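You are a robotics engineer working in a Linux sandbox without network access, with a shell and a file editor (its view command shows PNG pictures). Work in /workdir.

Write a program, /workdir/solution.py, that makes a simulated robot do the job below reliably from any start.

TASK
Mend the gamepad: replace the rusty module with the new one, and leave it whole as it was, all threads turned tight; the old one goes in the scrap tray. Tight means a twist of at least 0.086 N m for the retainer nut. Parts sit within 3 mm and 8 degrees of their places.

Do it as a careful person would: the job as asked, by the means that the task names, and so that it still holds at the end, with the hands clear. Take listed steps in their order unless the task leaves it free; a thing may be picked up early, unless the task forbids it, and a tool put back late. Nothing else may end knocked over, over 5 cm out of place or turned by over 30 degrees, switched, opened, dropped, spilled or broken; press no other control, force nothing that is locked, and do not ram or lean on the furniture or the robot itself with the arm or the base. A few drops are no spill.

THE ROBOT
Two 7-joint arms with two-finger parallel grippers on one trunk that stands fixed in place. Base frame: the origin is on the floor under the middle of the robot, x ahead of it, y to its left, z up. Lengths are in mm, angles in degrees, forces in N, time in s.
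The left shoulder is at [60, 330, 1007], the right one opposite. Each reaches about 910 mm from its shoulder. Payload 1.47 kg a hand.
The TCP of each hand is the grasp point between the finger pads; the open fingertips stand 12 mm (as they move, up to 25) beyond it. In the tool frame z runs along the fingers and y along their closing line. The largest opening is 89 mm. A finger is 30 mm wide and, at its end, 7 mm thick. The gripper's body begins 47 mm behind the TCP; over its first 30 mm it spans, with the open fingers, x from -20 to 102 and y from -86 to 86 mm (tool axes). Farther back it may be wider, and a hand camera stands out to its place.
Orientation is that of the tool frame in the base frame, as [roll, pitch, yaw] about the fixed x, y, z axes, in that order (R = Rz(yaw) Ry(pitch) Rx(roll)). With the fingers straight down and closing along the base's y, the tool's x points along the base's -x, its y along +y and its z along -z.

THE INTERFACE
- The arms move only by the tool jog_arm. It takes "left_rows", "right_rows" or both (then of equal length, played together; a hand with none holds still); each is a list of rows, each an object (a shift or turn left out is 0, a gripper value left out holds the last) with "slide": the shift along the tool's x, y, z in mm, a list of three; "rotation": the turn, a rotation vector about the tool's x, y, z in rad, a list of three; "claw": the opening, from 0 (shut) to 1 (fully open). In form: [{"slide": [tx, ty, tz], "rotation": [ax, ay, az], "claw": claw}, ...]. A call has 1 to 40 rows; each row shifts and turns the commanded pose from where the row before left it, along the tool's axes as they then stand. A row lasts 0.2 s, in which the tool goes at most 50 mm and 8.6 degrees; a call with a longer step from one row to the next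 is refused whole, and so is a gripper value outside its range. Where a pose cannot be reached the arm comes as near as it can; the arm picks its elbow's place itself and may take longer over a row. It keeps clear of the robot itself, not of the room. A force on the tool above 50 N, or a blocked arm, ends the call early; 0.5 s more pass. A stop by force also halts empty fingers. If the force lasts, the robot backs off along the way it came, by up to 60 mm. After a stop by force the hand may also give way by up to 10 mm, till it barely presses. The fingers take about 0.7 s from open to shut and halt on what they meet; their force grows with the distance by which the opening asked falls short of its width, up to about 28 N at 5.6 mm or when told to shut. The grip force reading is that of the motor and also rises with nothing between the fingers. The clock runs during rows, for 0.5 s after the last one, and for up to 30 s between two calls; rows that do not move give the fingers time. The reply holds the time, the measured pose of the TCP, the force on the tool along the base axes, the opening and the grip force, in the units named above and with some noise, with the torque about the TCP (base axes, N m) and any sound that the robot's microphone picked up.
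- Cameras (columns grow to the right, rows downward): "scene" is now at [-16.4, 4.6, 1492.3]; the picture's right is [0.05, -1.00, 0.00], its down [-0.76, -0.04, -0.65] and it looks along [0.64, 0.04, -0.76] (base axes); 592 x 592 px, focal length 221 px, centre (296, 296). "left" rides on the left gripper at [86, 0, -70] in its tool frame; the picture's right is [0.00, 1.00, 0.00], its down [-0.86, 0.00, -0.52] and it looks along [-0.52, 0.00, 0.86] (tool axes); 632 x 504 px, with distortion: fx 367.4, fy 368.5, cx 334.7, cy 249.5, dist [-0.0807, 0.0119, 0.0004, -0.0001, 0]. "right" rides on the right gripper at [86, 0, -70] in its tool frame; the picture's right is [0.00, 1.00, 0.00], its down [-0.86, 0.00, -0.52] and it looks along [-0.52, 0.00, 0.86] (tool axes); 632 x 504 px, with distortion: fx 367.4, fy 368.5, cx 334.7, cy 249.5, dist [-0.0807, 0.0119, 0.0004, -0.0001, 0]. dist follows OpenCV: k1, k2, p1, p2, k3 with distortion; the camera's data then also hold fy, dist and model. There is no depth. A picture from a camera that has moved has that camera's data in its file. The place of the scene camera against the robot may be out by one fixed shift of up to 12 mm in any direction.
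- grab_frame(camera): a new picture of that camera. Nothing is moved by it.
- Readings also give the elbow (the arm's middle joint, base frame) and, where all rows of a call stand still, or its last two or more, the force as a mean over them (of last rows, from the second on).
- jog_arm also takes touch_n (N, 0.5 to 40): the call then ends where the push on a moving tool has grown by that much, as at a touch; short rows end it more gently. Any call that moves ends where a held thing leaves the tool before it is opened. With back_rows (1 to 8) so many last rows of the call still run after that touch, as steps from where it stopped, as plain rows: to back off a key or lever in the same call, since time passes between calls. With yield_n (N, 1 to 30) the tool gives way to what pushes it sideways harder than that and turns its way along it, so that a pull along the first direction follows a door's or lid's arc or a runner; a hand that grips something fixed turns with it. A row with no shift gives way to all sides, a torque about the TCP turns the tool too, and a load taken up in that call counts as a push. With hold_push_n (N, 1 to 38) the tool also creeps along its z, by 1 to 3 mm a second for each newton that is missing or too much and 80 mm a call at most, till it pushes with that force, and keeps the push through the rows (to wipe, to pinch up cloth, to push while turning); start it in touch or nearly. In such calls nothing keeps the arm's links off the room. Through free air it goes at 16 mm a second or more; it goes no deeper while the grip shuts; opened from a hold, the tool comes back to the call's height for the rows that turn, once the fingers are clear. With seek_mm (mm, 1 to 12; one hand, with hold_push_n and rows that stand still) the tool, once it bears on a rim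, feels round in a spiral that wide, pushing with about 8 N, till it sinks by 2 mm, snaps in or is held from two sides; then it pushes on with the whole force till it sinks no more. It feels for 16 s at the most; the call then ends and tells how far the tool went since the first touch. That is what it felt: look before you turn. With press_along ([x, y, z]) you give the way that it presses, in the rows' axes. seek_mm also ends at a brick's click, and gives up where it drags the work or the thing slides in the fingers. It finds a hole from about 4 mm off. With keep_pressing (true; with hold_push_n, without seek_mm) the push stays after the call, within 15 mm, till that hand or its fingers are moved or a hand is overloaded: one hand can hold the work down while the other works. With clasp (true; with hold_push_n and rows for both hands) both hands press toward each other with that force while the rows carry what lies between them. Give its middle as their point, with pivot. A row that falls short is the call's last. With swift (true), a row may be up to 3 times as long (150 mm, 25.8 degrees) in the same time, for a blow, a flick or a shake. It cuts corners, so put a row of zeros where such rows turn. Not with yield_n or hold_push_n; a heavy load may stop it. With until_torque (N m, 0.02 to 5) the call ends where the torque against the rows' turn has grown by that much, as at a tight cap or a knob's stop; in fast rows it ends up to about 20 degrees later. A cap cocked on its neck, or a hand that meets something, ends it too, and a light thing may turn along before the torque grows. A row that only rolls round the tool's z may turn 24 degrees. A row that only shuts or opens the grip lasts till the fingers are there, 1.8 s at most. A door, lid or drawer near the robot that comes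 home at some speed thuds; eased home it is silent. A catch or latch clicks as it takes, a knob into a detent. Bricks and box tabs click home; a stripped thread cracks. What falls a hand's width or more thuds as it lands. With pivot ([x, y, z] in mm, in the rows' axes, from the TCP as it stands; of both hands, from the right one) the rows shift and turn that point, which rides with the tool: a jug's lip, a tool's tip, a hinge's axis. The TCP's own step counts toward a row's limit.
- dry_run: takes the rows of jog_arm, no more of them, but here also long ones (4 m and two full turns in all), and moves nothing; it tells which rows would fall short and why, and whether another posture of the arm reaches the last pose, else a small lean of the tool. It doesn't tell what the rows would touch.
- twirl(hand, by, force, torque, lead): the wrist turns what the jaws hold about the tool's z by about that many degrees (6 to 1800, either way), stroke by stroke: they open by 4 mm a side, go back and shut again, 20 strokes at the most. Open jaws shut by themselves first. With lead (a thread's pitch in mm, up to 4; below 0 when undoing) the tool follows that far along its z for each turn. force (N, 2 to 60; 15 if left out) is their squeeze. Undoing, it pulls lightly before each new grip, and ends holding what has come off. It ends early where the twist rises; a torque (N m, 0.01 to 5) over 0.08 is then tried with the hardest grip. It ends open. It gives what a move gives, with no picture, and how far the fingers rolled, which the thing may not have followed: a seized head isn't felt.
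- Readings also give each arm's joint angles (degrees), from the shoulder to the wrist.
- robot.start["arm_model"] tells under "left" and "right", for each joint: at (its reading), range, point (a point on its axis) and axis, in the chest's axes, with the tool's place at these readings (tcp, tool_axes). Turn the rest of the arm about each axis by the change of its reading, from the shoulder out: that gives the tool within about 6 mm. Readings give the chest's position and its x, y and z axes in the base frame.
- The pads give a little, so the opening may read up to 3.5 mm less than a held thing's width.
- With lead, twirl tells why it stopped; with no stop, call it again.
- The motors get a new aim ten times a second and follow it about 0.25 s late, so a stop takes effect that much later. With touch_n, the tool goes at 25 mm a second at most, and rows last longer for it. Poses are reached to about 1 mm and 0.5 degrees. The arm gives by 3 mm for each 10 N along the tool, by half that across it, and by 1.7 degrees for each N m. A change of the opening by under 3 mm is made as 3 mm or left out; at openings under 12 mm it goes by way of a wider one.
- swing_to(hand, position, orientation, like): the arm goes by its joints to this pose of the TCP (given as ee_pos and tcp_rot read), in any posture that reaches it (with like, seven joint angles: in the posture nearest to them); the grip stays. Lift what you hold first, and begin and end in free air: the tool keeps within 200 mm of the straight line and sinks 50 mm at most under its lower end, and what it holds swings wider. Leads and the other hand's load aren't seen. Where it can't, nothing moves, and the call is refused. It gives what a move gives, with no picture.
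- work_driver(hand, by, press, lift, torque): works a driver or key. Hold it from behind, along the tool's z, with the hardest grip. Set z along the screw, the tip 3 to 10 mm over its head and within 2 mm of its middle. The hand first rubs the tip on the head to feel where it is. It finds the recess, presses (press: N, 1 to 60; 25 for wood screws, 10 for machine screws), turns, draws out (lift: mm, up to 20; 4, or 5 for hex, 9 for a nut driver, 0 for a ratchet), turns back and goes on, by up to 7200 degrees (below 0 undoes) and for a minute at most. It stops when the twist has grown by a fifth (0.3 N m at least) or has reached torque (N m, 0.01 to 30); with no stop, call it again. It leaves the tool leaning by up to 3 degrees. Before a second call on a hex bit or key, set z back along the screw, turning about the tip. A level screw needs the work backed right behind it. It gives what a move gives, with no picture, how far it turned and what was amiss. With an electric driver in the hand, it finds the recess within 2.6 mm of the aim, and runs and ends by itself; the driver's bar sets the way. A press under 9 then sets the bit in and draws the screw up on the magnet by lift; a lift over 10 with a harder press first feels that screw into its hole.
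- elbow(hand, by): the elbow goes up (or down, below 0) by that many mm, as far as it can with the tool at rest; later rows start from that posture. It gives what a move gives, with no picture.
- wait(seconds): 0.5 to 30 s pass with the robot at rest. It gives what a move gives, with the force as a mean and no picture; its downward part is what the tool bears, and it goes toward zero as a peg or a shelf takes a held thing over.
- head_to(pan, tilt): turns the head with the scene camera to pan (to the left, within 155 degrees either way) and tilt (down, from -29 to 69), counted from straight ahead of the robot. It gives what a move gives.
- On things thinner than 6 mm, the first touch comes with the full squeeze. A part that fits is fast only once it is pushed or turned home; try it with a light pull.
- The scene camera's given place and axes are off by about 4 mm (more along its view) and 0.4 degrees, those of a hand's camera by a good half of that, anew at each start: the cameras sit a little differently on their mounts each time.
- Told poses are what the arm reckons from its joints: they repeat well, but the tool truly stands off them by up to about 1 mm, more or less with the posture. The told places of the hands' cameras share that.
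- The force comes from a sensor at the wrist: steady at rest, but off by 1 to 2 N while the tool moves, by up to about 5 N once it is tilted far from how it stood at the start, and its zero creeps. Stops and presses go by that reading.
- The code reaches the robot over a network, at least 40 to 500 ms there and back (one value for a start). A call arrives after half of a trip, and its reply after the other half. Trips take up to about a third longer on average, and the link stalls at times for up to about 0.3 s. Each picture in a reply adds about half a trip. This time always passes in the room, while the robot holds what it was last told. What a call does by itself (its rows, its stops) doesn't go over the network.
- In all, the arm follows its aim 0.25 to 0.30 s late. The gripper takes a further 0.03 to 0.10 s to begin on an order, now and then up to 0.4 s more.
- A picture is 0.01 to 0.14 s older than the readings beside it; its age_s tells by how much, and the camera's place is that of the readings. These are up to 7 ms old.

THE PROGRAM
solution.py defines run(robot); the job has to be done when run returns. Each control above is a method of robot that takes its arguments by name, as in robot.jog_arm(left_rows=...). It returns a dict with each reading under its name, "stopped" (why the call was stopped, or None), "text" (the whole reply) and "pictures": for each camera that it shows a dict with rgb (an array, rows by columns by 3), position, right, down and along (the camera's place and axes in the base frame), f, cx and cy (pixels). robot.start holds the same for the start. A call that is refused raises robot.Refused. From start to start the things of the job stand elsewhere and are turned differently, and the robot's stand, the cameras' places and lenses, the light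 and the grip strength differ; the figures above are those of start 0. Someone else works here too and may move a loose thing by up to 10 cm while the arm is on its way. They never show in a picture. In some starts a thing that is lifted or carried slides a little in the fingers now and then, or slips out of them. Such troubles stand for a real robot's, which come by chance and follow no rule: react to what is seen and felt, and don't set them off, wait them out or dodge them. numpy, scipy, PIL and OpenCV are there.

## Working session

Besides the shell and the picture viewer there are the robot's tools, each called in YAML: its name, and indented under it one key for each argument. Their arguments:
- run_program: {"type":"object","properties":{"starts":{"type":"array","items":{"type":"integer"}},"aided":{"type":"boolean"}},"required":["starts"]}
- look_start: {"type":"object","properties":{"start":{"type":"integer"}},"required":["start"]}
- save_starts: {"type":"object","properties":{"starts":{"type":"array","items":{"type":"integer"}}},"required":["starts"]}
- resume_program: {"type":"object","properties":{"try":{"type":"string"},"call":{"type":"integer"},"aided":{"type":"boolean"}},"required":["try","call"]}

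Start 0 reads:
t: 0.0
left_ee_pos: [418.8, 197.2, 1078.0]
left_tcp_rot: [-179.9, -0.1, -179.9]
left_wrist_force: [0.1, 0.0, 0.0]
left_moment: [-0.01, 0.02, 0.0]
left_width: 88.8
left_gripper_force: 0.2
left_joint angles: [72.3, -26.4, -40.9, 116.9, -16.9, 83.9, -143.6]
left_elbow: [64.1, 430.9, 1287.1]
right_ee_pos: [432.1, -166.2, 1029.8]
right_tcp_rot: [180.0, 0.0, -180.0]
right_wrist_force: [0.1, 0.2, 0.1]
right_moment: [-0.03, 0.02, 0.0]
right_width: 88.8
right_gripper_force: 0.0
right_joint angles: [66.2, -18.0, -37.2, 121.0, -11.2, 73.8, -146.4]
right_elbow: [69.0, -389.0, 1298.9]
chest position: [-0.1, -0.0, 1007.0]
chest axes: [[1.0, 0.0004, 0.0], [-0.0004, 1.0, 0.0], [0.0, 0.0, 1.0]]
head pan, tilt: [3.1, 49.8]
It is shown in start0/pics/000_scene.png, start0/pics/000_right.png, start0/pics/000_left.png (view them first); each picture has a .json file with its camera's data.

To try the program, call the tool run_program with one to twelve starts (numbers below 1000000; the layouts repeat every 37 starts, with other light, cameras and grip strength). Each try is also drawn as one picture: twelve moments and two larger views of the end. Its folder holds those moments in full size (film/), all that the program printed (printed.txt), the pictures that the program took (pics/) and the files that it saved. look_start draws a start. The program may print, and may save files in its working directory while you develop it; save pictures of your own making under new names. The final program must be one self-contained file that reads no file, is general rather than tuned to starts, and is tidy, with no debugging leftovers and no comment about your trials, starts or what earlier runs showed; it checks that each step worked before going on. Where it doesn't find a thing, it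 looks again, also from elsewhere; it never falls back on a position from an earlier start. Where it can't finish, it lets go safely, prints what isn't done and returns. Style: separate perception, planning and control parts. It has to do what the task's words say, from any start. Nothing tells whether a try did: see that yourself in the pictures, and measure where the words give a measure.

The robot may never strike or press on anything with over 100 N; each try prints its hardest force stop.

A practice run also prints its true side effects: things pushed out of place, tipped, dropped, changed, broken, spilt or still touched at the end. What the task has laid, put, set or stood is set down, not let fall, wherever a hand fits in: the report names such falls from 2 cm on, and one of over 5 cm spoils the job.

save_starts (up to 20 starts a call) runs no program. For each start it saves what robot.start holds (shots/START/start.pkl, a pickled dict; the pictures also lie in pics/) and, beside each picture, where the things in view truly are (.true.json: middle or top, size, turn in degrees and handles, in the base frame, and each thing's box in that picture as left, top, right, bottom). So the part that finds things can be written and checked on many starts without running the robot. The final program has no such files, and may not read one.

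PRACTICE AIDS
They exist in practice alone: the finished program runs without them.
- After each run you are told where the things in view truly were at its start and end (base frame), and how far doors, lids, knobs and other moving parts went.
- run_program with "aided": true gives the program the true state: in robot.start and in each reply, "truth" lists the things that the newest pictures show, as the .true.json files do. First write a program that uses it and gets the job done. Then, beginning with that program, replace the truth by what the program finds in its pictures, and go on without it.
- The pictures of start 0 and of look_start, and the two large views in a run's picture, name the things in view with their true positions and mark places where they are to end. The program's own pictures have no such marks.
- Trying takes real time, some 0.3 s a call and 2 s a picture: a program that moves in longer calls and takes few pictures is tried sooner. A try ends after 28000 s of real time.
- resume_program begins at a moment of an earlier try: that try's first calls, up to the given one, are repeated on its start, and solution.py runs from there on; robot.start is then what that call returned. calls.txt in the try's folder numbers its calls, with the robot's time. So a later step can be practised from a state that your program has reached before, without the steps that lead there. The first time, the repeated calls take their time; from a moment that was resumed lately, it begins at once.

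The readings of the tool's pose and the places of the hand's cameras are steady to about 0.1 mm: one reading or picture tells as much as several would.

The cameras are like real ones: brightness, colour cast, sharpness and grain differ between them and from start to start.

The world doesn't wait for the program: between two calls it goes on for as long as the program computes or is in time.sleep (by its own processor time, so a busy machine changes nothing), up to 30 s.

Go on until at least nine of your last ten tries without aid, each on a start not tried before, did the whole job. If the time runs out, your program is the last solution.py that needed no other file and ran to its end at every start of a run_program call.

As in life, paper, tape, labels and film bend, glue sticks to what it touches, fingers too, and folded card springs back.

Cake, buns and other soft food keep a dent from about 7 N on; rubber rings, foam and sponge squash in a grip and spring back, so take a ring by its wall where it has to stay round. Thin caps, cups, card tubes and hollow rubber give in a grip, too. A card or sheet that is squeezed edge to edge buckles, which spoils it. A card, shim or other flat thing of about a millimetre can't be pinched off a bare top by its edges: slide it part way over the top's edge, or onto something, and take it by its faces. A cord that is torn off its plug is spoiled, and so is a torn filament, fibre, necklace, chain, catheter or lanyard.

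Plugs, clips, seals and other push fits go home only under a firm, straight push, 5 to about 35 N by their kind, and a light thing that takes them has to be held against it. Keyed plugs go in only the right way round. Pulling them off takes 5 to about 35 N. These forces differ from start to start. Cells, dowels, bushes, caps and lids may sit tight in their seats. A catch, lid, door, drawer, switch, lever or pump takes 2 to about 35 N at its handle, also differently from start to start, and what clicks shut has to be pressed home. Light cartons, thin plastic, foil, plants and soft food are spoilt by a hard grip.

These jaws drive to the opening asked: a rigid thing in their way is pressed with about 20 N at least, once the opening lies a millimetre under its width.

```bash
cd /workdir; ls -laR . | head -50; cat start0/pics/*.json; nproc; python3 -c "import cv2, scipy, numpy; print(cv2.__version__, scipy.__version__, numpy.__version__)"
```

```text
.:
total 16
drwxr-xr-x  4 agent agent 4096 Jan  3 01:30 .
drwxr-xr-x 22 root  root  4096 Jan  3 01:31 ..
drwxr-xr-x  2 agent agent 4096 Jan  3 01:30 pics
drwxr-xr-x  3 agent agent 4096 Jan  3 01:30 start0

./pics:
total 8
drwxr-xr-x 2 agent agent 4096 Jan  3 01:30 .
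drwxr-xr-x 4 agent agent 4096 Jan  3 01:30 ..

./start0:
total 12
drwxr-xr-x 3 agent agent 4096 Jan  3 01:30 .
drwxr-xr-x 4 agent agent 4096 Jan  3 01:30 ..
drwxr-xr-x 2 agent agent 4096 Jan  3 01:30 pics

./start0/pics:
total 1636
drwxr-xr-x 2 agent agent   4096 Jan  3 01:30 .
drwxr-xr-x 3 agent agent   4096 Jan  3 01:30 ..
-rw-r--r-- 1 agent agent    274 Jan  1  1970 000_left.json
-rw-r--r-- 1 agent agent 483280 Jan  1  1970 000_left.png
-rw-r--r-- 1 agent agent    272 Jan  1  1970 000_right.json
-rw-r--r-- 1 agent agent 519502 Jan  1  1970 000_right.png
-rw-r--r-- 1 agent agent    194 Jan  1  1970 000_scene.json
-rw-r--r-- 1 agent agent 648369 Jan  1  1970 000_scene.png
{"position": [332.8, 197.8, 1149.4], "right": [-0.0018, 1.0, -0.0021], "down": [0.8562, 0.0027, 0.5167], "along": [0.5167, -0.0008, -0.8562], "f": 367.4, "cx": 334.7, "cy": 249.5, "fy": 368.5, "dist": [-0.0807, 0.0119, 0.0004, -0.0001, 0], "model": "radial", "age_s": 0.106}{"position": [345.7, -166.6, 1100.0], "right": [0.0006, 1.0, 0.0009], "down": [0.8555, -0.001, 0.5179], "along": [0.5179, 0.0005, -0.8555], "f": 367.4, "cx": 334.7, "cy": 249.5, "fy": 368.5, "dist": [-0.0807, 0.0119, 0.0004, -0.0001, 0], "model": "radial", "age_s": 0.086}{"position": [-16.4, 4.6, 1492.3], "right": [0.0546, -0.9985, 0.0], "down": [-0.7628, -0.0417, -0.6453], "along": [0.6443, 0.0352, -0.7639], "f": 221.1, "cx": 296.0, "cy": 296.0, "age_s": 0.073}2
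4.12.0 1.16.1 2.3.5
```

View /workdir/start0/pics/000_scene.png

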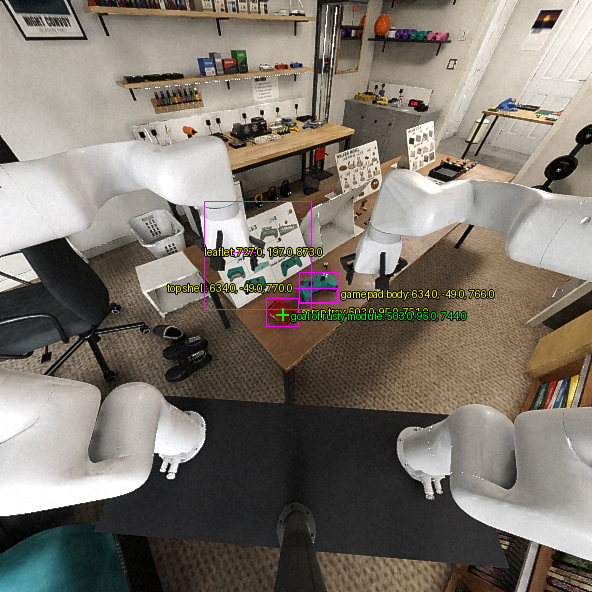

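View /workdir/start0/pics/000_right.png

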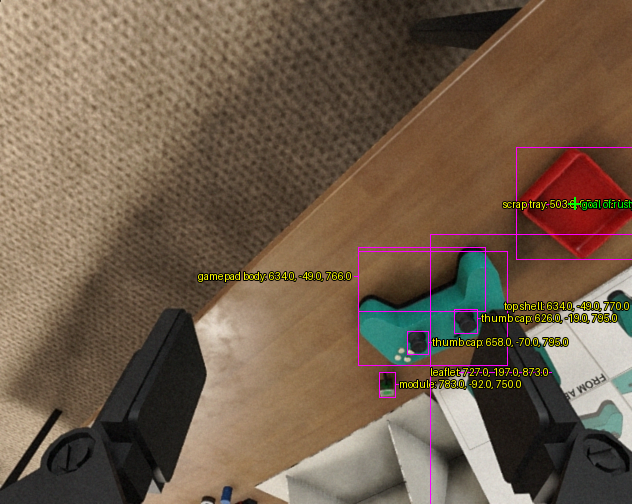

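View /workdir/start0/pics/000_left.png

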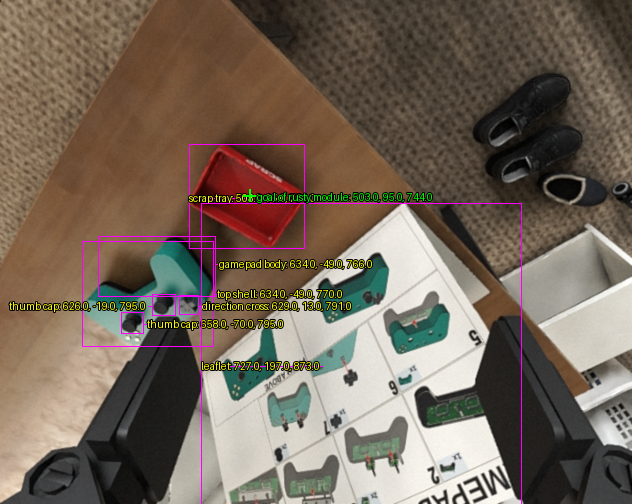

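save_starts:
  starts: [0,1,2,3,4,5,6,7,8,9,10,11,12,13,14,15,16,17,18,19]

```text
shots/0: start.pkl, pics/000_scene.true.json, pics/000_right.true.json, pics/000_left.true.json
shots/1: start.pkl, pics/000_scene.true.json, pics/000_right.true.json, pics/000_left.true.json
shots/2: start.pkl, pics/000_scene.true.json, pics/000_right.true.json, pics/000_left.true.json
shots/3: start.pkl, pics/000_scene.true.json, pics/000_right.true.json, pics/000_left.true.json
shots/4: start.pkl, pics/000_scene.true.json, pics/000_right.true.json, pics/000_left.true.json
shots/5: start.pkl, pics/000_scene.true.json, pics/000_right.true.json, pics/000_left.true.json
shots/6: start.pkl, pics/000_scene.true.json, pics/000_right.true.json, pics/000_left.true.json
shots/7: start.pkl, pics/000_scene.true.json, pics/000_right.true.json, pics/000_left.true.json
shots/8: start.pkl, pics/000_scene.true.json, pics/000_right.true.json, pics/000_left.true.json
shots/9: start.pkl, pics/000_scene.true.json, pics/000_right.true.json, pics/000_left.true.json
shots/10: start.pkl, pics/000_scene.true.json, pics/000_right.true.json, pics/000_left.true.json
shots/11: start.pkl, pics/000_scene.true.json, pics/000_right.true.json, pics/000_left.true.json
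shots/12: start.pkl, pics/000_scene.true.json, pics/000_right.true.json, pics/000_left.true.json
shots/13: start.pkl, pics/000_scene.true.json, pics/000_right.true.json, pics/000_left.true.json
shots/14: start.pkl, pics/000_scene.true.json, pics/000_right.true.json, pics/000_left.true.json
shots/15: start.pkl, pics/000_scene.true.json, pics/000_right.true.json, pics/000_left.true.json
shots/16: start.pkl, pics/000_scene.true.json, pics/000_right.true.json, pics/000_left.true.json
shots/17: start.pkl, pics/000_scene.true.json, pics/000_right.true.json, pics/000_left.true.json
shots/18: start.pkl, pics/000_scene.true.json, pics/000_right.true.json, pics/000_left.true.json
shots/19: start.pkl, pics/000_scene.true.json, pics/000_right.true.json, pics/000_left.true.json
```

look_start:
  start: 1

```text
t: 0.0
left_ee_pos: [422.7, 187.4, 1083.1]
left_tcp_rot: [-179.9, -0.2, -179.8]
left_wrist_force: [0.0, -0.1, 0.1]
left_moment: [0.02, 0.0, 0.0]
left_width: 88.8
left_gripper_force: 0.0
left_joint angles: [72.7, -24.2, -40.9, 114.8, -15.4, 84.2, -143.9]
left_elbow: [68.0, 419.8, 1291.1]
right_ee_pos: [401.3, -230.7, 1081.7]
right_tcp_rot: [-180.0, 0.0, 180.0]
right_wrist_force: [0.0, 0.2, 0.1]
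right_moment: [-0.02, 0.0, 0.0]
right_width: 88.8
right_gripper_force: 0.0
right_joint angles: [64.5, -31.5, -35.9, 120.6, -17.9, 85.9, -145.9]
right_elbow: [37.9, -449.1, 1278.9]
chest position: [0.1, -0.2, 1007.0]
chest axes: [[1.0, 0.0004, 0.0], [-0.0004, 1.0, 0.0], [0.0, 0.0, 1.0]]
head pan, tilt: [5.6, 50.9]
pictures: runs/002_start1/pics/000_scene.png, runs/002_start1/pics/000_right.png, runs/002_start1/pics/000_left.png
```

```bash
cd /workdir; ls shots/0 shots/0/pics; for f in shots/0/pics/*.true.json; do echo $f; cat $f; echo; done; python3 -c "
import pickle
d=pickle.load(open('shots/0/start.pkl','rb'))
for k,v in d.items():
    if k=='pictures':
        for c,p in v.items(): print(c,{a:(b if a!='rgb' else b.shape) for a,b in p.items()})
    else: print(k,repr(v))
"
```

```text
shots/0:
pics
start.pkl

shots/0/pics:
000_left.json
000_left.png
000_left.true.json
000_right.json
000_right.png
000_right.true.json
000_scene.json
000_scene.png
000_scene.true.json
shots/0/pics/000_left.true.json
{"time_s": 0.0, "things": [{"name": "gamepad body", "centre": [634.0, -49.0, 766.0], "size": [166.0, 94.0, 52.0], "yaw": -58.0, "tilt": 0, "foot_top_z": [740.0, 792.0], "box": [98, 236, 215, 296]}, {"name": "module", "centre": [783.0, -92.0, 750.0], "size": [20.0, 20.0, 40.0], "yaw": -171.0, "tilt": 90, "foot_top_z": [740.0, 760.0]}, {"name": "top shell", "centre": [634.0, -49.0, 770.0], "size": [166.0, 94.0, 32.0], "yaw": -58.0, "tilt": 0, "foot_top_z": [754.0, 786.0], "box": [82, 241, 213, 346]}, {"name": "direction cross", "centre": [629.0, 13.0, 791.0], "size": [23.0, 23.0, 10.0], "yaw": -58.0, "tilt": 0, "foot_top_z": [786.0, 796.0], "box": [179, 295, 198, 314]}, {"name": "thumb cap", "centre": [626.0, -19.0, 795.0], "size": [22.0, 22.0, 17.0], "yaw": -58.0, "tilt": 0,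 "foot_top_z": [786.0, 803.0], "box": [152, 294, 175, 315]}, {"name": "thumb cap", "centre": [658.0, -70.0, 795.0], "size": [22.0, 22.0, 17.0], "yaw": -58.0, "tilt": 0, "foot_top_z": [786.0, 803.0], "box": [121, 312, 143, 333]}, {"name": "scrap tray", "top": [503.0, 95.0, 744.0], "size": [100.0, 70.0], "yaw": -124.0}, {"name": "scrap tray", "centre": [503.0, 95.0, 751.0], "size": [110.0, 80.0, 22.0], "yaw": -124.0, "tilt": 0, "foot_top_z": [740.0, 762.0], "box": [189, 144, 304, 248]}, {"name": "leaflet", "centre": [727.0, 197.0, 873.0], "size": [420.0, 193.0, 265.0], "yaw": -45.0, "tilt": 0, "foot_top_z": [740.0, 1005.0], "box": [201, 203, 521, 530]}]}
shots/0/pics/000_right.true.json
{"time_s": 0.0, "things": [{"name": "gamepad body", "centre": [634.0, -49.0, 766.0], "size": [166.0, 94.0, 52.0], "yaw": -58.0, "tilt": 0, "foot_top_z": [740.0, 792.0], "box": [358, 247, 485, 311]}, {"name": "module", "centre": [783.0, -92.0, 750.0], "size": [20.0, 20.0, 40.0], "yaw": -171.0, "tilt": 90, "foot_top_z": [740.0, 760.0], "box": [379, 372, 395, 397]}, {"name": "top shell", "centre": [634.0, -49.0, 770.0], "size": [166.0, 94.0, 32.0], "yaw": -58.0, "tilt": 0, "foot_top_z": [754.0, 786.0], "box": [358, 251, 507, 365]}, {"name": "direction cross", "centre": [629.0, 13.0, 791.0], "size": [23.0, 23.0, 10.0], "yaw": -58.0, "tilt": 0, "foot_top_z": [786.0, 796.0]}, {"name": "thumb cap", "centre": [626.0, -19.0, 795.0], "size": [22.0, 22.0, 17.0], "yaw": -58.0, "tilt": 0, "foot_top_z": [786.0, 803.0], "box": [454, 309, 477, 333]}, {"name": "thumb cap", "centre": [658.0, -70.0, 795.0], "size": [22.0, 22.0, 17.0], "yaw": -58.0, "tilt": 0, "foot_top_z": [786.0, 803.0], "box": [407, 331, 428, 354]}, {"name": "scrap tray", "top": [503.0, 95.0, 744.0], "size": [100.0, 70.0], "yaw": -124.0}, {"name":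 "scrap tray", "centre": [503.0, 95.0, 751.0], "size": [110.0, 80.0, 22.0], "yaw": -124.0, "tilt": 0, "foot_top_z": [740.0, 762.0], "box": [516, 147, 639, 259]}, {"name": "leaflet", "centre": [727.0, 197.0, 873.0], "size": [420.0, 193.0, 265.0], "yaw": -45.0, "tilt": 0, "foot_top_z": [740.0, 1005.0], "box": [430, 234, 680, 508]}]}
shots/0/pics/000_scene.true.json
{"time_s": 0.0, "things": [{"name": "gamepad body", "centre": [634.0, -49.0, 766.0], "size": [166.0, 94.0, 52.0], "yaw": -58.0, "tilt": 0, "foot_top_z": [740.0, 792.0], "box": [299, 288, 337, 303]}, {"name": "module", "centre": [783.0, -92.0, 750.0], "size": [20.0, 20.0, 40.0], "yaw": -171.0, "tilt": 90, "foot_top_z": [740.0, 760.0]}, {"name": "top shell", "centre": [634.0, -49.0, 770.0], "size": [166.0, 94.0, 32.0], "yaw": -58.0, "tilt": 0, "foot_top_z": [754.0, 786.0], "box": [299, 272, 338, 302]}, {"name": "direction cross", "centre": [629.0, 13.0, 791.0], "size": [23.0, 23.0, 10.0], "yaw": -58.0, "tilt": 0, "foot_top_z": [786.0, 796.0]}, {"name": "thumb cap", "centre": [626.0, -19.0, 795.0], "size": [22.0, 22.0, 17.0], "yaw": -58.0, "tilt": 0, "foot_top_z": [786.0, 803.0]}, {"name": "thumb cap", "centre": [658.0, -70.0, 795.0], "size": [22.0, 22.0, 17.0], "yaw": -58.0, "tilt": 0, "foot_top_z": [786.0, 803.0]}, {"name": "scrap tray", "top": [503.0, 95.0, 744.0], "size": [100.0, 70.0], "yaw": -124.0}, {"name": "scrap tray", "centre": [503.0, 95.0, 751.0], "size": [110.0, 80.0, 22.0], "yaw": -124.0, "tilt": 0, "foot_top_z": [740.0, 762.0], "box": [266, 298, 298, 326]}, {"name": "leaflet", "centre": [727.0, 197.0, 873.0], "size": [420.0, 193.0, 265.0], "yaw": -45.0, "tilt": 0, "foot_top_z": [740.0, 1005.0], "box": [204, 201, 311, 309]}]}
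stopped None
text 't: 0.0\nleft_ee_pos: [418.8, 197.2, 1078.0]\nleft_tcp_rot: [-179.9, -0.1, -179.9]\nleft_wrist_force: [0.1, 0.0, 0.0]\nleft_moment: [-0.01, 0.02, 0.0]\nleft_width: 88.8\nleft_gripper_force: 0.2\nleft_joint angles: [72.3, -26.4, -40.9, 116.9, -16.9, 83.9, -143.6]\nleft_elbow: [64.1, 430.9, 1287.1]\nright_ee_pos: [432.1, -166.2, 1029.8]\nright_tcp_rot: [180.0, 0.0, -180.0]\nright_wrist_force: [0.1, 0.2, 0.1]\nright_moment: [-0.03, 0.02, 0.0]\nright_width: 88.8\nright_gripper_force: 0.0\nright_joint angles: [66.2, -18.0, -37.2, 121.0, -11.2, 73.8, -146.4]\nright_elbow: [69.0, -389.0, 1298.9]\nchest position: [-0.1, -0.0, 1007.0]\nchest axes: [[1.0, 0.0004, 0.0], [-0.0004, 1.0, 0.0], [0.0, 0.0, 1.0]]\nhead pan, tilt: [3.1, 49.8]'
t 0.0
left_ee_pos [418.8, 197.2, 1078.0]
left_tcp_rot [-179.9, -0.1, -179.9]
left_wrist_force [0.1, 0.0, 0.0]
left_moment [-0.01, 0.02, 0.0]
left_width 88.8
left_gripper_force 0.2
left_joint angles [72.3, -26.4, -40.9, 116.9, -16.9, 83.9, -143.6]
left_elbow [64.1, 430.9, 1287.1]
right_ee_pos [432.1, -166.2, 1029.8]
right_tcp_rot [180.0, 0.0, -180.0]
right_wrist_force [0.1, 0.2, 0.1]
right_moment [-0.03, 0.02, 0.0]
right_width 88.8
right_gripper_force 0.0
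right_joint angles [66.2, -18.0, -37.2, 121.0, -11.2, 73.8, -146.4]
right_elbow [69.0, -389.0, 1298.9]
chest position [-0.1, -0.0, 1007.0]
chest axes [[1.0, 0.0004, 0.0], [-0.0004, 1.0, 0.0], [0.0, 0.0, 1.0]]
head pan, tilt [3.1, 49.8]
scene {'position': array([ -16.4,    4.6, 1492.3]), 'right': array([ 0.0546, -0.9985,  0.    ]), 'down': array([-0.7628, -0.0417, -0.6453]), 'along': array([ 0.6443,  0.0352, -0.7639]), 'f': 221.1, 'cx': 296.0, 'cy': 296.0, 'age_s': 0.073, 'rgb': (592, 592, 3)}
right {'position': array([ 345.7, -166.6, 1100. ]), 'right': array([6.e-04, 1.e+00, 9.e-04]), 'down': array([ 0.8555, -0.001 ,  0.5179]), 'along': array([ 5.179e-01,  5.000e-04, -8.555e-01]), 'f': 367.4, 'cx': 334.7, 'cy': 249.5, 'fy': 368.5, 'dist': array([-0.0807,  0.0119,  0.0004, -0.0001,  0.    ]), 'model': 'radial', 'age_s': 0.086, 'rgb': (504, 632, 3)}
left {'position': array([ 332.8,  197.8, 1149.4]), 'right': array([-0.0018,  1.    , -0.0021]), 'down': array([0.8562, 0.0027, 0.5167]), 'along': array([ 5.167e-01, -8.000e-04, -8.562e-01]), 'f': 367.4, 'cx': 334.7, 'cy': 249.5, 'fy': 368.5, 'dist': array([-0.0807,  0.0119,  0.0004, -0.0001,  0.    ]), 'model': 'radial', 'age_s': 0.106, 'rgb': (504, 632, 3)}
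arm_model {'left': {'at': [72.26, -26.41, -40.87, 116.9, -16.88, 83.92, -143.56], 'range': [[-175.0, 175.0], [-116.0, 118.0], [-175.0, 175.0], [-3.0, 181.0], [-175.0, 175.0], [-95.0, 178.0], [-175.0, 175.0]], 'point': [[60.0, 330.0, 0.0], [60.0, 330.0, 0.0], [20.3, 454.1, 262.4], [63.8, 430.7, 280.1], [358.0, 242.6, 317.7], [358.0, 242.6, 317.7], [419.1, 197.3, 220.7]], 'axis': [[0.0, 0.0, -1.0], [0.9524, 0.3048, 0.0], [0.1355, -0.4236, -0.8957], [0.5417, 0.7886, -0.291], [-0.8011, 0.5891, 0.1054], [0.5922, 0.8058, -0.0024], [0.001, 0.0022, 1.0]], 'slides': [False, False, False, False, False, False, False], 'tcp': [418.9, 197.0, 70.9], 'tool_axes': [[-1.0, -0.0021, 0.001], [-0.0021, 1.0, -0.0022], [-0.001, -0.0022, -1.0]]}, 'right': {'at': [66.2, -18.05, -37.18, 120.98, -11.21, 73.84, -146.45], 'range': [[-175.0, 175.0], [-116.0, 118.0], [-175.0, 175.0], [-3.0, 181.0], [-175.0, 175.0], [-95.0, 178.0], [-175.0, 175.0]], 'point': [[60.0, -330.0, 0.0], [60.0, -330.0, 0.0], [23.4, -413.1, 278.6], [68.4, -389.5, 291.5], [368.6, -208.5, 269.4], [368.6, -208.5, 269.4], [431.9, -166.5, 172.5]], 'axis': [[0.0, 0.0, 1.0], [-0.9149, 0.4036, 0.0], [-0.1251, -0.2835, 0.9508], [-0.4971, 0.8473, 0.1872], [0.8006, 0.531, -0.2777], [-0.5527, 0.8334, 0.0004], [0.0003, 0.0007, -1.0]], 'slides': [False, False, False, False, False, False, False], 'tcp': [432.0, -166.3, 22.7], 'tool_axes': [[-1.0, 0.0001, -0.0003], [0.0001, 1.0, 0.0007], [0.0003, 0.0007, -1.0]]}}
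```

View /workdir/runs/002_start1/pics/000_scene.png

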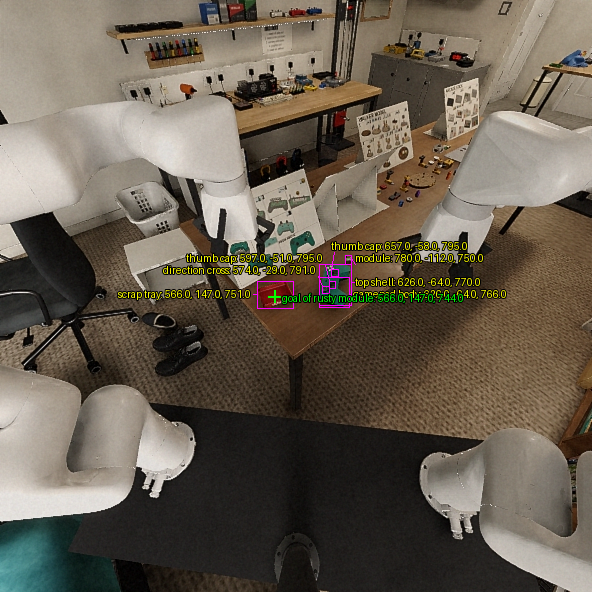

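save_starts:
  starts: [20,21,22,23,24,25,26,27,28,29,30,31,32,33,34,35,36]

```text
shots/20: start.pkl, pics/000_scene.true.json, pics/000_right.true.json, pics/000_left.true.json
shots/21: start.pkl, pics/000_scene.true.json, pics/000_right.true.json, pics/000_left.true.json
shots/22: start.pkl, pics/000_scene.true.json, pics/000_right.true.json, pics/000_left.true.json
shots/23: start.pkl, pics/000_scene.true.json, pics/000_right.true.json, pics/000_left.true.json
shots/24: start.pkl, pics/000_scene.true.json, pics/000_right.true.json, pics/000_left.true.json
shots/25: start.pkl, pics/000_scene.true.json, pics/000_right.true.json, pics/000_left.true.json
shots/26: start.pkl, pics/000_scene.true.json, pics/000_right.true.json, pics/000_left.true.json
shots/27: start.pkl, pics/000_scene.true.json, pics/000_right.true.json, pics/000_left.true.json
shots/28: start.pkl, pics/000_scene.true.json, pics/000_right.true.json, pics/000_left.true.json
shots/29: start.pkl, pics/000_scene.true.json, pics/000_right.true.json, pics/000_left.true.json
shots/30: start.pkl, pics/000_scene.true.json, pics/000_right.true.json, pics/000_left.true.json
shots/31: start.pkl, pics/000_scene.true.json, pics/000_right.true.json, pics/000_left.true.json
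shots/32: start.pkl, pics/000_scene.true.json, pics/000_right.true.json, pics/000_left.true.json
shots/33: start.pkl, pics/000_scene.true.json, pics/000_right.true.json, pics/000_left.true.json
shots/34: start.pkl, pics/000_scene.true.json, pics/000_right.true.json, pics/000_left.true.json
shots/35: start.pkl, pics/000_scene.true.json, pics/000_right.true.json, pics/000_left.true.json
shots/36: start.pkl, pics/000_scene.true.json, pics/000_right.true.json, pics/000_left.true.json
```

```bash
cd /workdir; cat > lay.py <<'E'
import json,glob,pickle
for s in range(37):
    T={}
    for f in glob.glob(f'shots/{s}/pics/*.true.json'):
        for t in json.load(open(f))['things']:
            if 'centre' in t: T.setdefault(t['name'],set()).add((tuple(t['centre']),t['yaw'],t['tilt']))
    d=pickle.load(open(f'shots/{s}/start.pkl','rb'))
    print(s, ' | '.join(f"{k}:{[ (tuple(int(a) for a in c),int(y),tl) for c,y,tl in v]}" for k,v in sorted(T.items()) if k not in('top shell','direction cross','thumb cap')))
E
python3 lay.py
```

```text
0 gamepad body:[((634, -49, 766), -58, 0)] | leaflet:[((727, 197, 873), -45, 0)] | module:[((783, -92, 750), -171, 90)] | scrap tray:[((503, 95, 751), -124, 0)]
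1 gamepad body:[((626, -64, 766), -7, 0)] | module:[((780, -112, 750), 16, 90)] | scrap tray:[((566, 147, 751), -62, 0)]
2 gamepad body:[((590, -236, 766), -76, 0)] | leaflet:[((692, 91, 873), -45, 0)] | module:[((657, -79, 750), 68, 90)] | scrap tray:[((503, -31, 751), -85, 0)]
3 gamepad body:[((522, 7, 766), -59, 0)] | leaflet:[((763, 233, 873), -45, 0)] | module:[((839, -87, 750), -156, 90)] | scrap tray:[((633, 81, 751), -51, 0)]
4 gamepad body:[((699, -158, 766), -127, 0)] | leaflet:[((763, 162, 873), -45, 0)] | module:[((653, -87, 750), -131, 90)] | scrap tray:[((570, -2, 751), 176, 0)]
5 gamepad body:[((637, -144, 766), -70, 0)] | leaflet:[((692, 162, 873), -45, 0)] | module:[((492, 103, 750), 108, 90)] | scrap tray:[((424, 19, 751), -34, 0)]
6 gamepad body:[((701, -125, 766), -5, 0)] | module:[((839, -182, 750), 11, 90)] | scrap tray:[((538, 109, 751), 176, 0)]
7 gamepad body:[((664, -160, 766), -99, 0)] | leaflet:[((763, 162, 873), -45, 0)] | module:[((738, -16, 750), 170, 90)] | scrap tray:[((579, -1, 751), -76, 0)]
8 gamepad body:[((640, -158, 766), -18, 0)] | leaflet:[((727, 127, 873), -45, 0)] | module:[((739, -266, 750), 50, 90)] | scrap tray:[((467, 23, 751), 57, 0)]
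9 gamepad body:[((607, -133, 766), -103, 0)] | leaflet:[((692, 162, 873), -45, 0)] | module:[((605, 30, 750), 26, 90)] | scrap tray:[((491, 61, 751), -64, 0)]
10 gamepad body:[((630, -106, 766), -5, 0)] | leaflet:[((692, 162, 873), -45, 0)] | module:[((560, 99, 750), 72, 90)] | scrap tray:[((445, 91, 751), -51, 0)]
11 gamepad body:[((599, -63, 766), -87, 0)] | leaflet:[((727, 197, 873), -45, 0)] | module:[((877, -203, 750), 70, 90)] | scrap tray:[((538, 158, 751), -56, 0)]
12 gamepad body:[((654, -77, 766), -76, 0)] | leaflet:[((727, 197, 873), -45, 0)] | module:[((818, -212, 750), 157, 90)] | scrap tray:[((478, 108, 751), -70, 0)]
13 gamepad body:[((684, -199, 766), -64, 0)] | leaflet:[((727, 197, 873), -45, 0)] | module:[((793, -87, 750), -32, 90)] | scrap tray:[((558, 63, 751), 37, 0)]
14 gamepad body:[((653, -159, 766), -43, 0)] | leaflet:[((692, 162, 873), -45, 0)] | module:[((444, -82, 750), -29, 90)] | scrap tray:[((488, 71, 751), 56, 0)]
15 gamepad body:[((513, 38, 766), -35, 0)] | leaflet:[((692, 162, 873), -45, 0)] | module:[((729, -188, 750), -130, 90)] | scrap tray:[((612, -126, 751), -32, 0)]
16 flanged bearing:[((433, 370, 748), 180, 0), ((495, 370, 748), 180, 0)] | gamepad body:[((541, -127, 766), -59, 0)] | leaflet:[((425, 104, 873), 0, 0)] | module:[((734, -53, 750), 81, 90)] | pulley sheave:[((490, 285, 749), 180, 0), ((395, 285, 749), 180, 0)] | scrap tray:[((379, -163, 751), 9, 0)]
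17 gamepad body:[((625, 5, 766), -16, 0)] | leaflet:[((727, 197, 873), -45, 0)] | module:[((744, -139, 750), 174, 90)] | scrap tray:[((523, 172, 751), -37, 0)]
18 gamepad body:[((618, -82, 766), -46, 0)] | leaflet:[((727, 197, 873), -45, 0)] | module:[((812, -82, 750), -16, 90)] | scrap tray:[((514, 145, 751), -58, 0)]
19 gamepad body:[((578, 20, 766), -41, 0)] | leaflet:[((763, 233, 873), -45, 0)] | module:[((670, 76, 750), -43, 90)] | scrap tray:[((588, 174, 751), -42, 0)]
20 gamepad body:[((700, -124, 766), 4, 0)] | leaflet:[((763, 233, 873), -45, 0)] | module:[((716, 49, 750), -110, 90)] | scrap tray:[((489, 88, 751), 69, 0)]
21 gamepad body:[((668, 15, 766), -90, 0)] | module:[((848, -215, 750), -138, 90)] | scrap tray:[((609, 215, 751), -50, 0)]
22 gamepad body:[((694, -86, 766), -51, 0)] | leaflet:[((727, 197, 873), -45, 0)] | module:[((618, 78, 750), 120, 90)] | scrap tray:[((496, 54, 751), -163, 0)]
23 gamepad body:[((669, -225, 766), -19, 0)] | leaflet:[((727, 56, 873), -45, 0)] | module:[((617, -349, 750), 41, 90)] | scrap tray:[((541, -78, 751), 100, 0)]
24 gamepad body:[((689, 47, 766), -103, 0)] | module:[((804, -62, 750), -74, 90)] | scrap tray:[((556, 237, 751), -41, 0)]
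25 gamepad body:[((572, -214, 766), -47, 0)] | leaflet:[((692, 91, 873), -45, 0)] | module:[((601, -123, 750), 146, 90)] | scrap tray:[((505, 15, 751), -151, 0)]
26 flanged bearing:[((583, 520, 748), 180, 0), ((645, 520, 748), 180, 0)] | gamepad body:[((693, 12, 766), 7, 0)] | leaflet:[((575, 254, 873), 0, 0)] | module:[((554, 15, 750), -136, 90)] | pulley sheave:[((545, 435, 749), 180, 0)] | scrap tray:[((432, -22, 751), -9, 0)]
27 gamepad body:[((681, -96, 766), -1, 0)] | leaflet:[((575, 254, 873), 0, 0)] | module:[((643, 21, 750), 170, 90)] | pulley sheave:[((545, 435, 749), 180, 0)] | scrap tray:[((537, 59, 751), -61, 0)]
28 gamepad body:[((563, -122, 766), -37, 0)] | leaflet:[((727, 197, 873), -45, 0)] | module:[((543, 59, 750), -61, 90)] | scrap tray:[((473, 132, 751), -40, 0)]
29 gamepad body:[((602, -3, 766), -82, 0)] | leaflet:[((727, 197, 873), -45, 0)] | module:[((729, -202, 750), -32, 90)] | scrap tray:[((489, 165, 751), -49, 0)]
30 gamepad body:[((659, -173, 766), -2, 0)] | leaflet:[((692, 162, 873), -45, 0)] | module:[((638, -22, 750), -126, 90)] | scrap tray:[((529, 33, 751), -58, 0)]
31 gamepad body:[((648, -168, 766), 8, 0)] | leaflet:[((763, 91, 873), -45, 0)] | module:[((841, -353, 750), 21, 90)] | scrap tray:[((510, -4, 751), -74, 0)]
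32 gamepad body:[((633, 14, 766), -78, 0)] | leaflet:[((763, 233, 873), -45, 0)] | module:[((805, -86, 750), 60, 90)] | scrap tray:[((524, 164, 751), -35, 0)]
33 gamepad body:[((635, -121, 766), -79, 0)] | leaflet:[((727, 197, 873), -45, 0)] | module:[((702, 12, 750), -33, 90)] | scrap tray:[((530, 36, 751), 115, 0)]
34 flanged bearing:[((433, 370, 748), 180, 0), ((495, 370, 748), 180, 0)] | gamepad body:[((545, -138, 766), 2, 0)] | knurled nut:[((490, 445, 747), -180, 0)] | leaflet:[((425, 104, 873), 0, 0), ((860, 106, 873), 180, 0)] | module:[((709, -53, 750), -76, 90)] | pulley sheave:[((490, 285, 749), 180, 0), ((395, 285, 749), 180, 0)] | pulley wall plate:[((670, 305, 776), 180, 0)] | scrap tray:[((333, -101, 751), -29, 0)]
35 gamepad body:[((706, -159, 766), -76, 0)] | leaflet:[((833, 162, 873), -45, 0)] | module:[((874, -193, 750), 12, 90)] | scrap tray:[((606, 112, 751), -71, 0)]
36 gamepad body:[((649, -238, 766), -53, 0)] | leaflet:[((727, 56, 873), -45, 0)] | module:[((822, -354, 750), 84, 90)] | scrap tray:[((578, -48, 751), -63, 0)]
```

```bash
cd /workdir; cat > dev.py <<'E'
import numpy as np, cv2, json
from scipy.spatial.transform import Rotation as Rot
def Rrpy(r): return Rot.from_euler('xyz',r,degrees=True).as_matrix()
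def rpy(R): return Rot.from_matrix(R).as_euler('xyz',degrees=True).tolist()
def Rz(a): return Rot.from_euler('z',a,degrees=True).as_matrix()
def Ry(a): return Rot.from_euler('y',a,degrees=True).as_matrix()
def Rx(a): return Rot.from_euler('x',a,degrees=True).as_matrix()
DOWN=np.diag([-1.,1,-1])
CAMP=np.array([86.,0,-70])
CAMR=np.array([[0,1,0],[-0.8555,0,-0.5178],[-0.5178,0,0.8555]]).T  # columns right, down, along
class Bot:
    def __init__(s,robot):
        s.r=robot; s.last=robot.start; s.n=0
    def pose(s,h):
        return np.array(s.last[h+'_ee_pos'],float),Rrpy(s.last[h+'_tcp_rot'])
    def rows(s,h,p,R,step=40,ang=8,claw=None):
        p0,R0=s.pose(h)
        rv=Rot.from_matrix(R0.T@R).as_rotvec()
        n=int(max(1,np.ceil(np.linalg.norm(p-p0)/step),np.ceil(np.degrees(np.linalg.norm(rv))/ang)))
        out=[];Rc=R0
        for i in range(n):
            row={'slide':(Rc.T@(p-p0)/n).tolist(),'rotation':(rv/n).tolist()}
            if claw is not None: row['claw']=claw
            out.append(row); Rc=Rc@Rot.from_rotvec(rv/n).as_matrix()
        return out
    def jog(s,h,rows,**k):
        s.last=s.r.jog_arm(**{h+'_rows':rows},**k); return s.last
    def move(s,h,p,R,step=40,ang=8,claw=None,**k):
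        rows=s.rows(h,np.array(p,float),R,step,ang,claw)
        for i in range(0,len(rows),40):
            s.jog(h,rows[i:i+40],**k)
            if s.last['stopped']: break
        s.say(h,'move')
        return s.last
    def say(s,h,tag):
        l=s.last
        print(tag,h,'t',l['t'],'p',l[h+'_ee_pos'],'r',l[h+'_tcp_rot'],'F',l[h+'_wrist_force'],'M',l[h+'_moment'],'w',l[h+'_width'],'gf',l[h+'_gripper_force'],'stop',l['stopped'])
    def grip(s,h,mm):
        s.jog(h,[{'claw':float(np.clip(mm/89.,0,1))}]); s.say(h,'grip')
    def pic(s,c):
        r=s.r.grab_frame(camera=c); return r
    def look(s,h,campos,target,up=(0,0,1)):
        a=np.array(target,float)-campos;a/=np.linalg.norm(a)
        d=np.array(up,float);d=d-a*(d@a);d/=np.linalg.norm(d)
        r=np.cross(d,a)
        R=np.c_[r,d,a]@CAMR.T
        R=Rot.from_matrix(R).as_matrix()
        return np.array(campos,float)-R@CAMP,R
E
cat > solution.py <<'E'
import sys; sys.path.insert(0,'/workdir')
from dev import *
def run(robot):
    b=Bot(robot)
    C=np.array([727,197,873.]); n=np.array([-.707,-.707,0])*np.cos(np.radians(35))+np.array([0,0,1])*np.sin(np.radians(35))
    ex=np.array([.707,-.707,0]); ey=np.cross(n,ex)
    p,R=b.pose('right'); b.move('right',[400,-400,1050],R)
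    p,R=b.look('left',C+n*330,C); b.move('left',p,R); r=b.pic('left'); print(r.keys(), r['text'])
    for u,v in [(-110,50),(0,50),(110,50),(110,-50),(0,-50),(-110,-50)]:
        T=C+ex*u+ey*v
        p,R=b.look('left',T+n*185,T); b.move('left',p,R); b.pic('left')
E
```

```text
(no output)
```

run_program:
  starts: [0]
  aided: true

```text
start 0: the program ran to its end; ended at 18 s after 15 calls; force stops 0; side effects: none; picture: runs/004_start0/film.png
truly, at the start (base frame, mm): gamepad body middle [634.0, -49.0, 766.0], turned -58.0 degrees; module middle [783.0, -92.0, 750.0], turned -171.0 degrees; top shell middle [634.0, -49.0, 770.0], turned -58.0 degrees; direction cross middle [629.0, 13.0, 791.0], turned -58.0 degrees; thumb cap middle [626.0, -19.0, 795.0], turned -58.0 degrees; thumb cap middle [658.0, -70.0, 795.0], turned -58.0 degrees; scrap tray top [503.0, 95.0, 744.0], turned -124.0 degrees; scrap tray middle [503.0, 95.0, 751.0], turned -124.0 degrees; leaflet middle [727.0, 197.0, 873.0], turned -45.0 degrees
truly, at the end (base frame, mm): gamepad body middle [634.0, -49.0, 766.0], turned -58.0 degrees; top shell middle [634.0, -49.0, 770.0], turned -58.0 degrees; direction cross middle [629.0, 13.0, 791.0], turned -58.0 degrees; thumb cap middle [626.0, -19.0, 795.0], turned -58.0 degrees; thumb cap middle [658.0, -70.0, 795.0], turned -58.0 degrees; scrap tray top [503.0, 95.0, 744.0], turned -124.0 degrees; leaflet middle [727.0, 197.0, 873.0], turned -45.0 degrees; scrap tray middle [503.0, 95.0, 751.0], turned -124.0 degrees
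move right t 2.7 p [400.2, -399.8, 1050.2] r [180.0, 0.0, -180.0] F [-0.1, 0.1, 0.2] M [-0.02, -0.02, 0.0] w 88.8 gf 0.1 stop None
move left t 5.0 p [611.6, 80.5, 1033.1] r [-180.0, 23.9, -135.0] F [0.0, 0.1, -0.6] M [0.01, -0.01, 0.0] w 88.8 gf 0.0 stop None
dict_keys(['stopped', 'text', 'taken', 'truth', 'pictures']) taken
move left t 7.0 p [637.5, 263.3, 990.3] r [-179.9, 23.8, -135.2] F [0.6, -0.1, -0.4] M [0.0, 0.07, 0.04] w 88.8 gf 0.1 stop None
move left t 9.4 p [716.1, 187.6, 991.2] r [-180.0, 23.9, -134.7] F [0.4, -0.2, -0.7] M [0.07, 0.04, 0.02] w 88.8 gf 0.1 stop None
move left t 11.2 p [769.1, 133.2, 989.9] r [180.0, 23.5, -134.8] F [0.3, -0.3, -0.9] M [0.09, 0.01, 0.02] w 88.8 gf 0.2 stop None
move left t 13.0 p [752.7, 67.5, 909.9] r [-179.7, 23.9, -135.1] F [0.5, 0.2, -0.4] M [0.0, 0.06, 0.02] w 88.8 gf 0.0 stop None
move left t 15.5 p [675.9, 143.8, 908.2] r [179.8, 23.9, -134.9] F [0.5, -0.1, -0.7] M [0.05, 0.05, 0.03] w 88.8 gf 0.1 stop None
move left t 17.6 p [597.4, 224.0, 909.3] r [-179.9, 23.8, -135.3] F [0.5, -0.5, -0.3] M [0.08, 0.06, 0.05] w 88.8 gf 0.1 stop None
```

```bash
cd /workdir; ls runs/004_start0 runs/004_start0/pics; cat runs/004_start0/calls.txt | cut -c1-200
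```

```text
runs/004_start0:
calls.txt
film
film.png
pics
printed.txt
solution.py

runs/004_start0/pics:
000_left.json
000_left.png
000_right.json
000_right.png
000_scene.json
000_scene.png
004_left.json
004_left.png
006_left.json
006_left.png
008_left.json
008_left.png
011_left.json
011_left.png
013_left.json
013_left.png
015_left.json
015_left.png
018_left.json
018_left.png
1 2.7 s jog_arm
2 5.0 s jog_arm
3 5.2 s grab_frame
4 7.0 s jog_arm
5 7.2 s grab_frame
6 9.4 s jog_arm
7 9.6 s grab_frame
8 11.2 s jog_arm
9 11.4 s grab_frame
10 13.0 s jog_arm
11 13.2 s grab_frame
12 15.5 s jog_arm
13 15.9 s grab_frame
14 17.6 s jog_arm
15 17.7 s grab_frame
```

View /workdir/runs/004_start0/film.png

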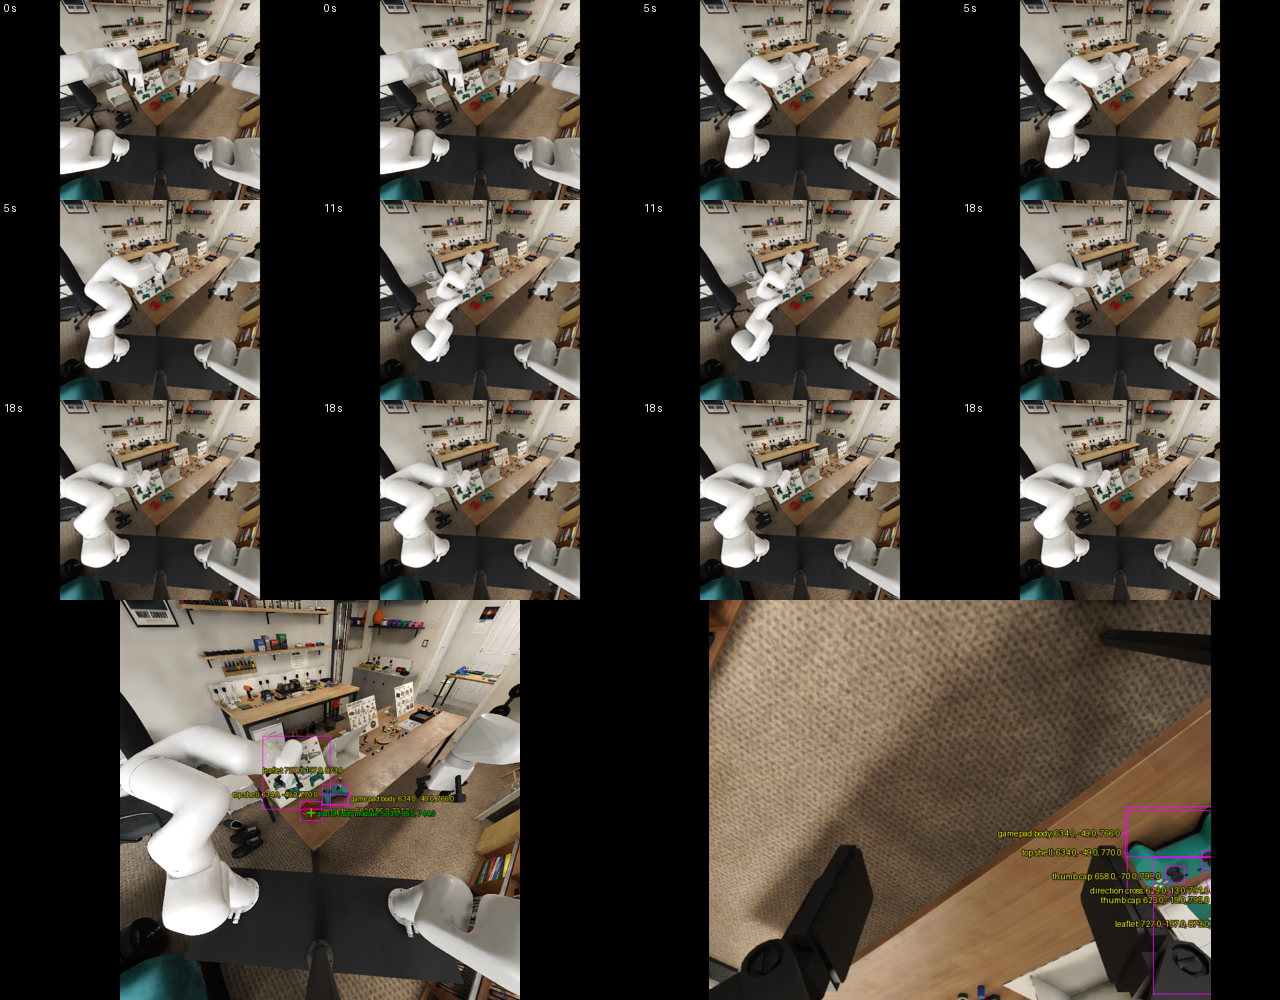

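```bash
cd /workdir; mkdir -p v; cat > mont.py <<'E'
import sys,cv2,numpy as np
def mont(files,out,cols=2,rot=False,scale=1.0,crop=None):
    ims=[]
    for f in files:
        im=cv2.imread(f) if isinstance(f,str) else f
        if crop: im=im[crop[1]:crop[3],crop[0]:crop[2]]
        if rot: im=im[::-1,::-1]
        if scale!=1: im=cv2.resize(im,None,fx=scale,fy=scale,interpolation=cv2.INTER_CUBIC if scale>1 else cv2.INTER_AREA)
        im=np.ascontiguousarray(im)
        if isinstance(f,str): cv2.putText(im,f.split('/')[-1][:-4],(3,14),0,0.45,(0,255,255),1)
        ims.append(im)
    H=max(i.shape[0] for i in ims);W=max(i.shape[1] for i in ims)
    rows=(len(ims)+cols-1)//cols
    M=np.zeros((rows*H,cols*W,3),np.uint8)
    for k,i in enumerate(ims): M[k//cols*H:k//cols*H+i.shape[0],k%cols*W:k%cols*W+i.shape[1]]=i
    cv2.imwrite(out,M)
if __name__=='__main__':
    import argparse
    a=argparse.ArgumentParser();a.add_argument('out');a.add_argument('files',nargs='+');a.add_argument('-c',type=int,default=2);a.add_argument('-r',action='store_true');a.add_argument('-s',type=float,default=1);a.add_argument('-k',type=int,nargs=4)
    a=a.parse_args();mont(a.files,a.out,a.c,a.r,a.s,a.k)
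E
P=runs/004_start0/pics; python3 mont.py v/a.png $P/004_left.png -c 1 -r -s 2; python3 mont.py v/b.png $P/006_left.png $P/008_left.png $P/011_left.png $P/018_left.png $P/015_left.png $P/013_left.png -c 3 -r
```

```text
(no output)
```

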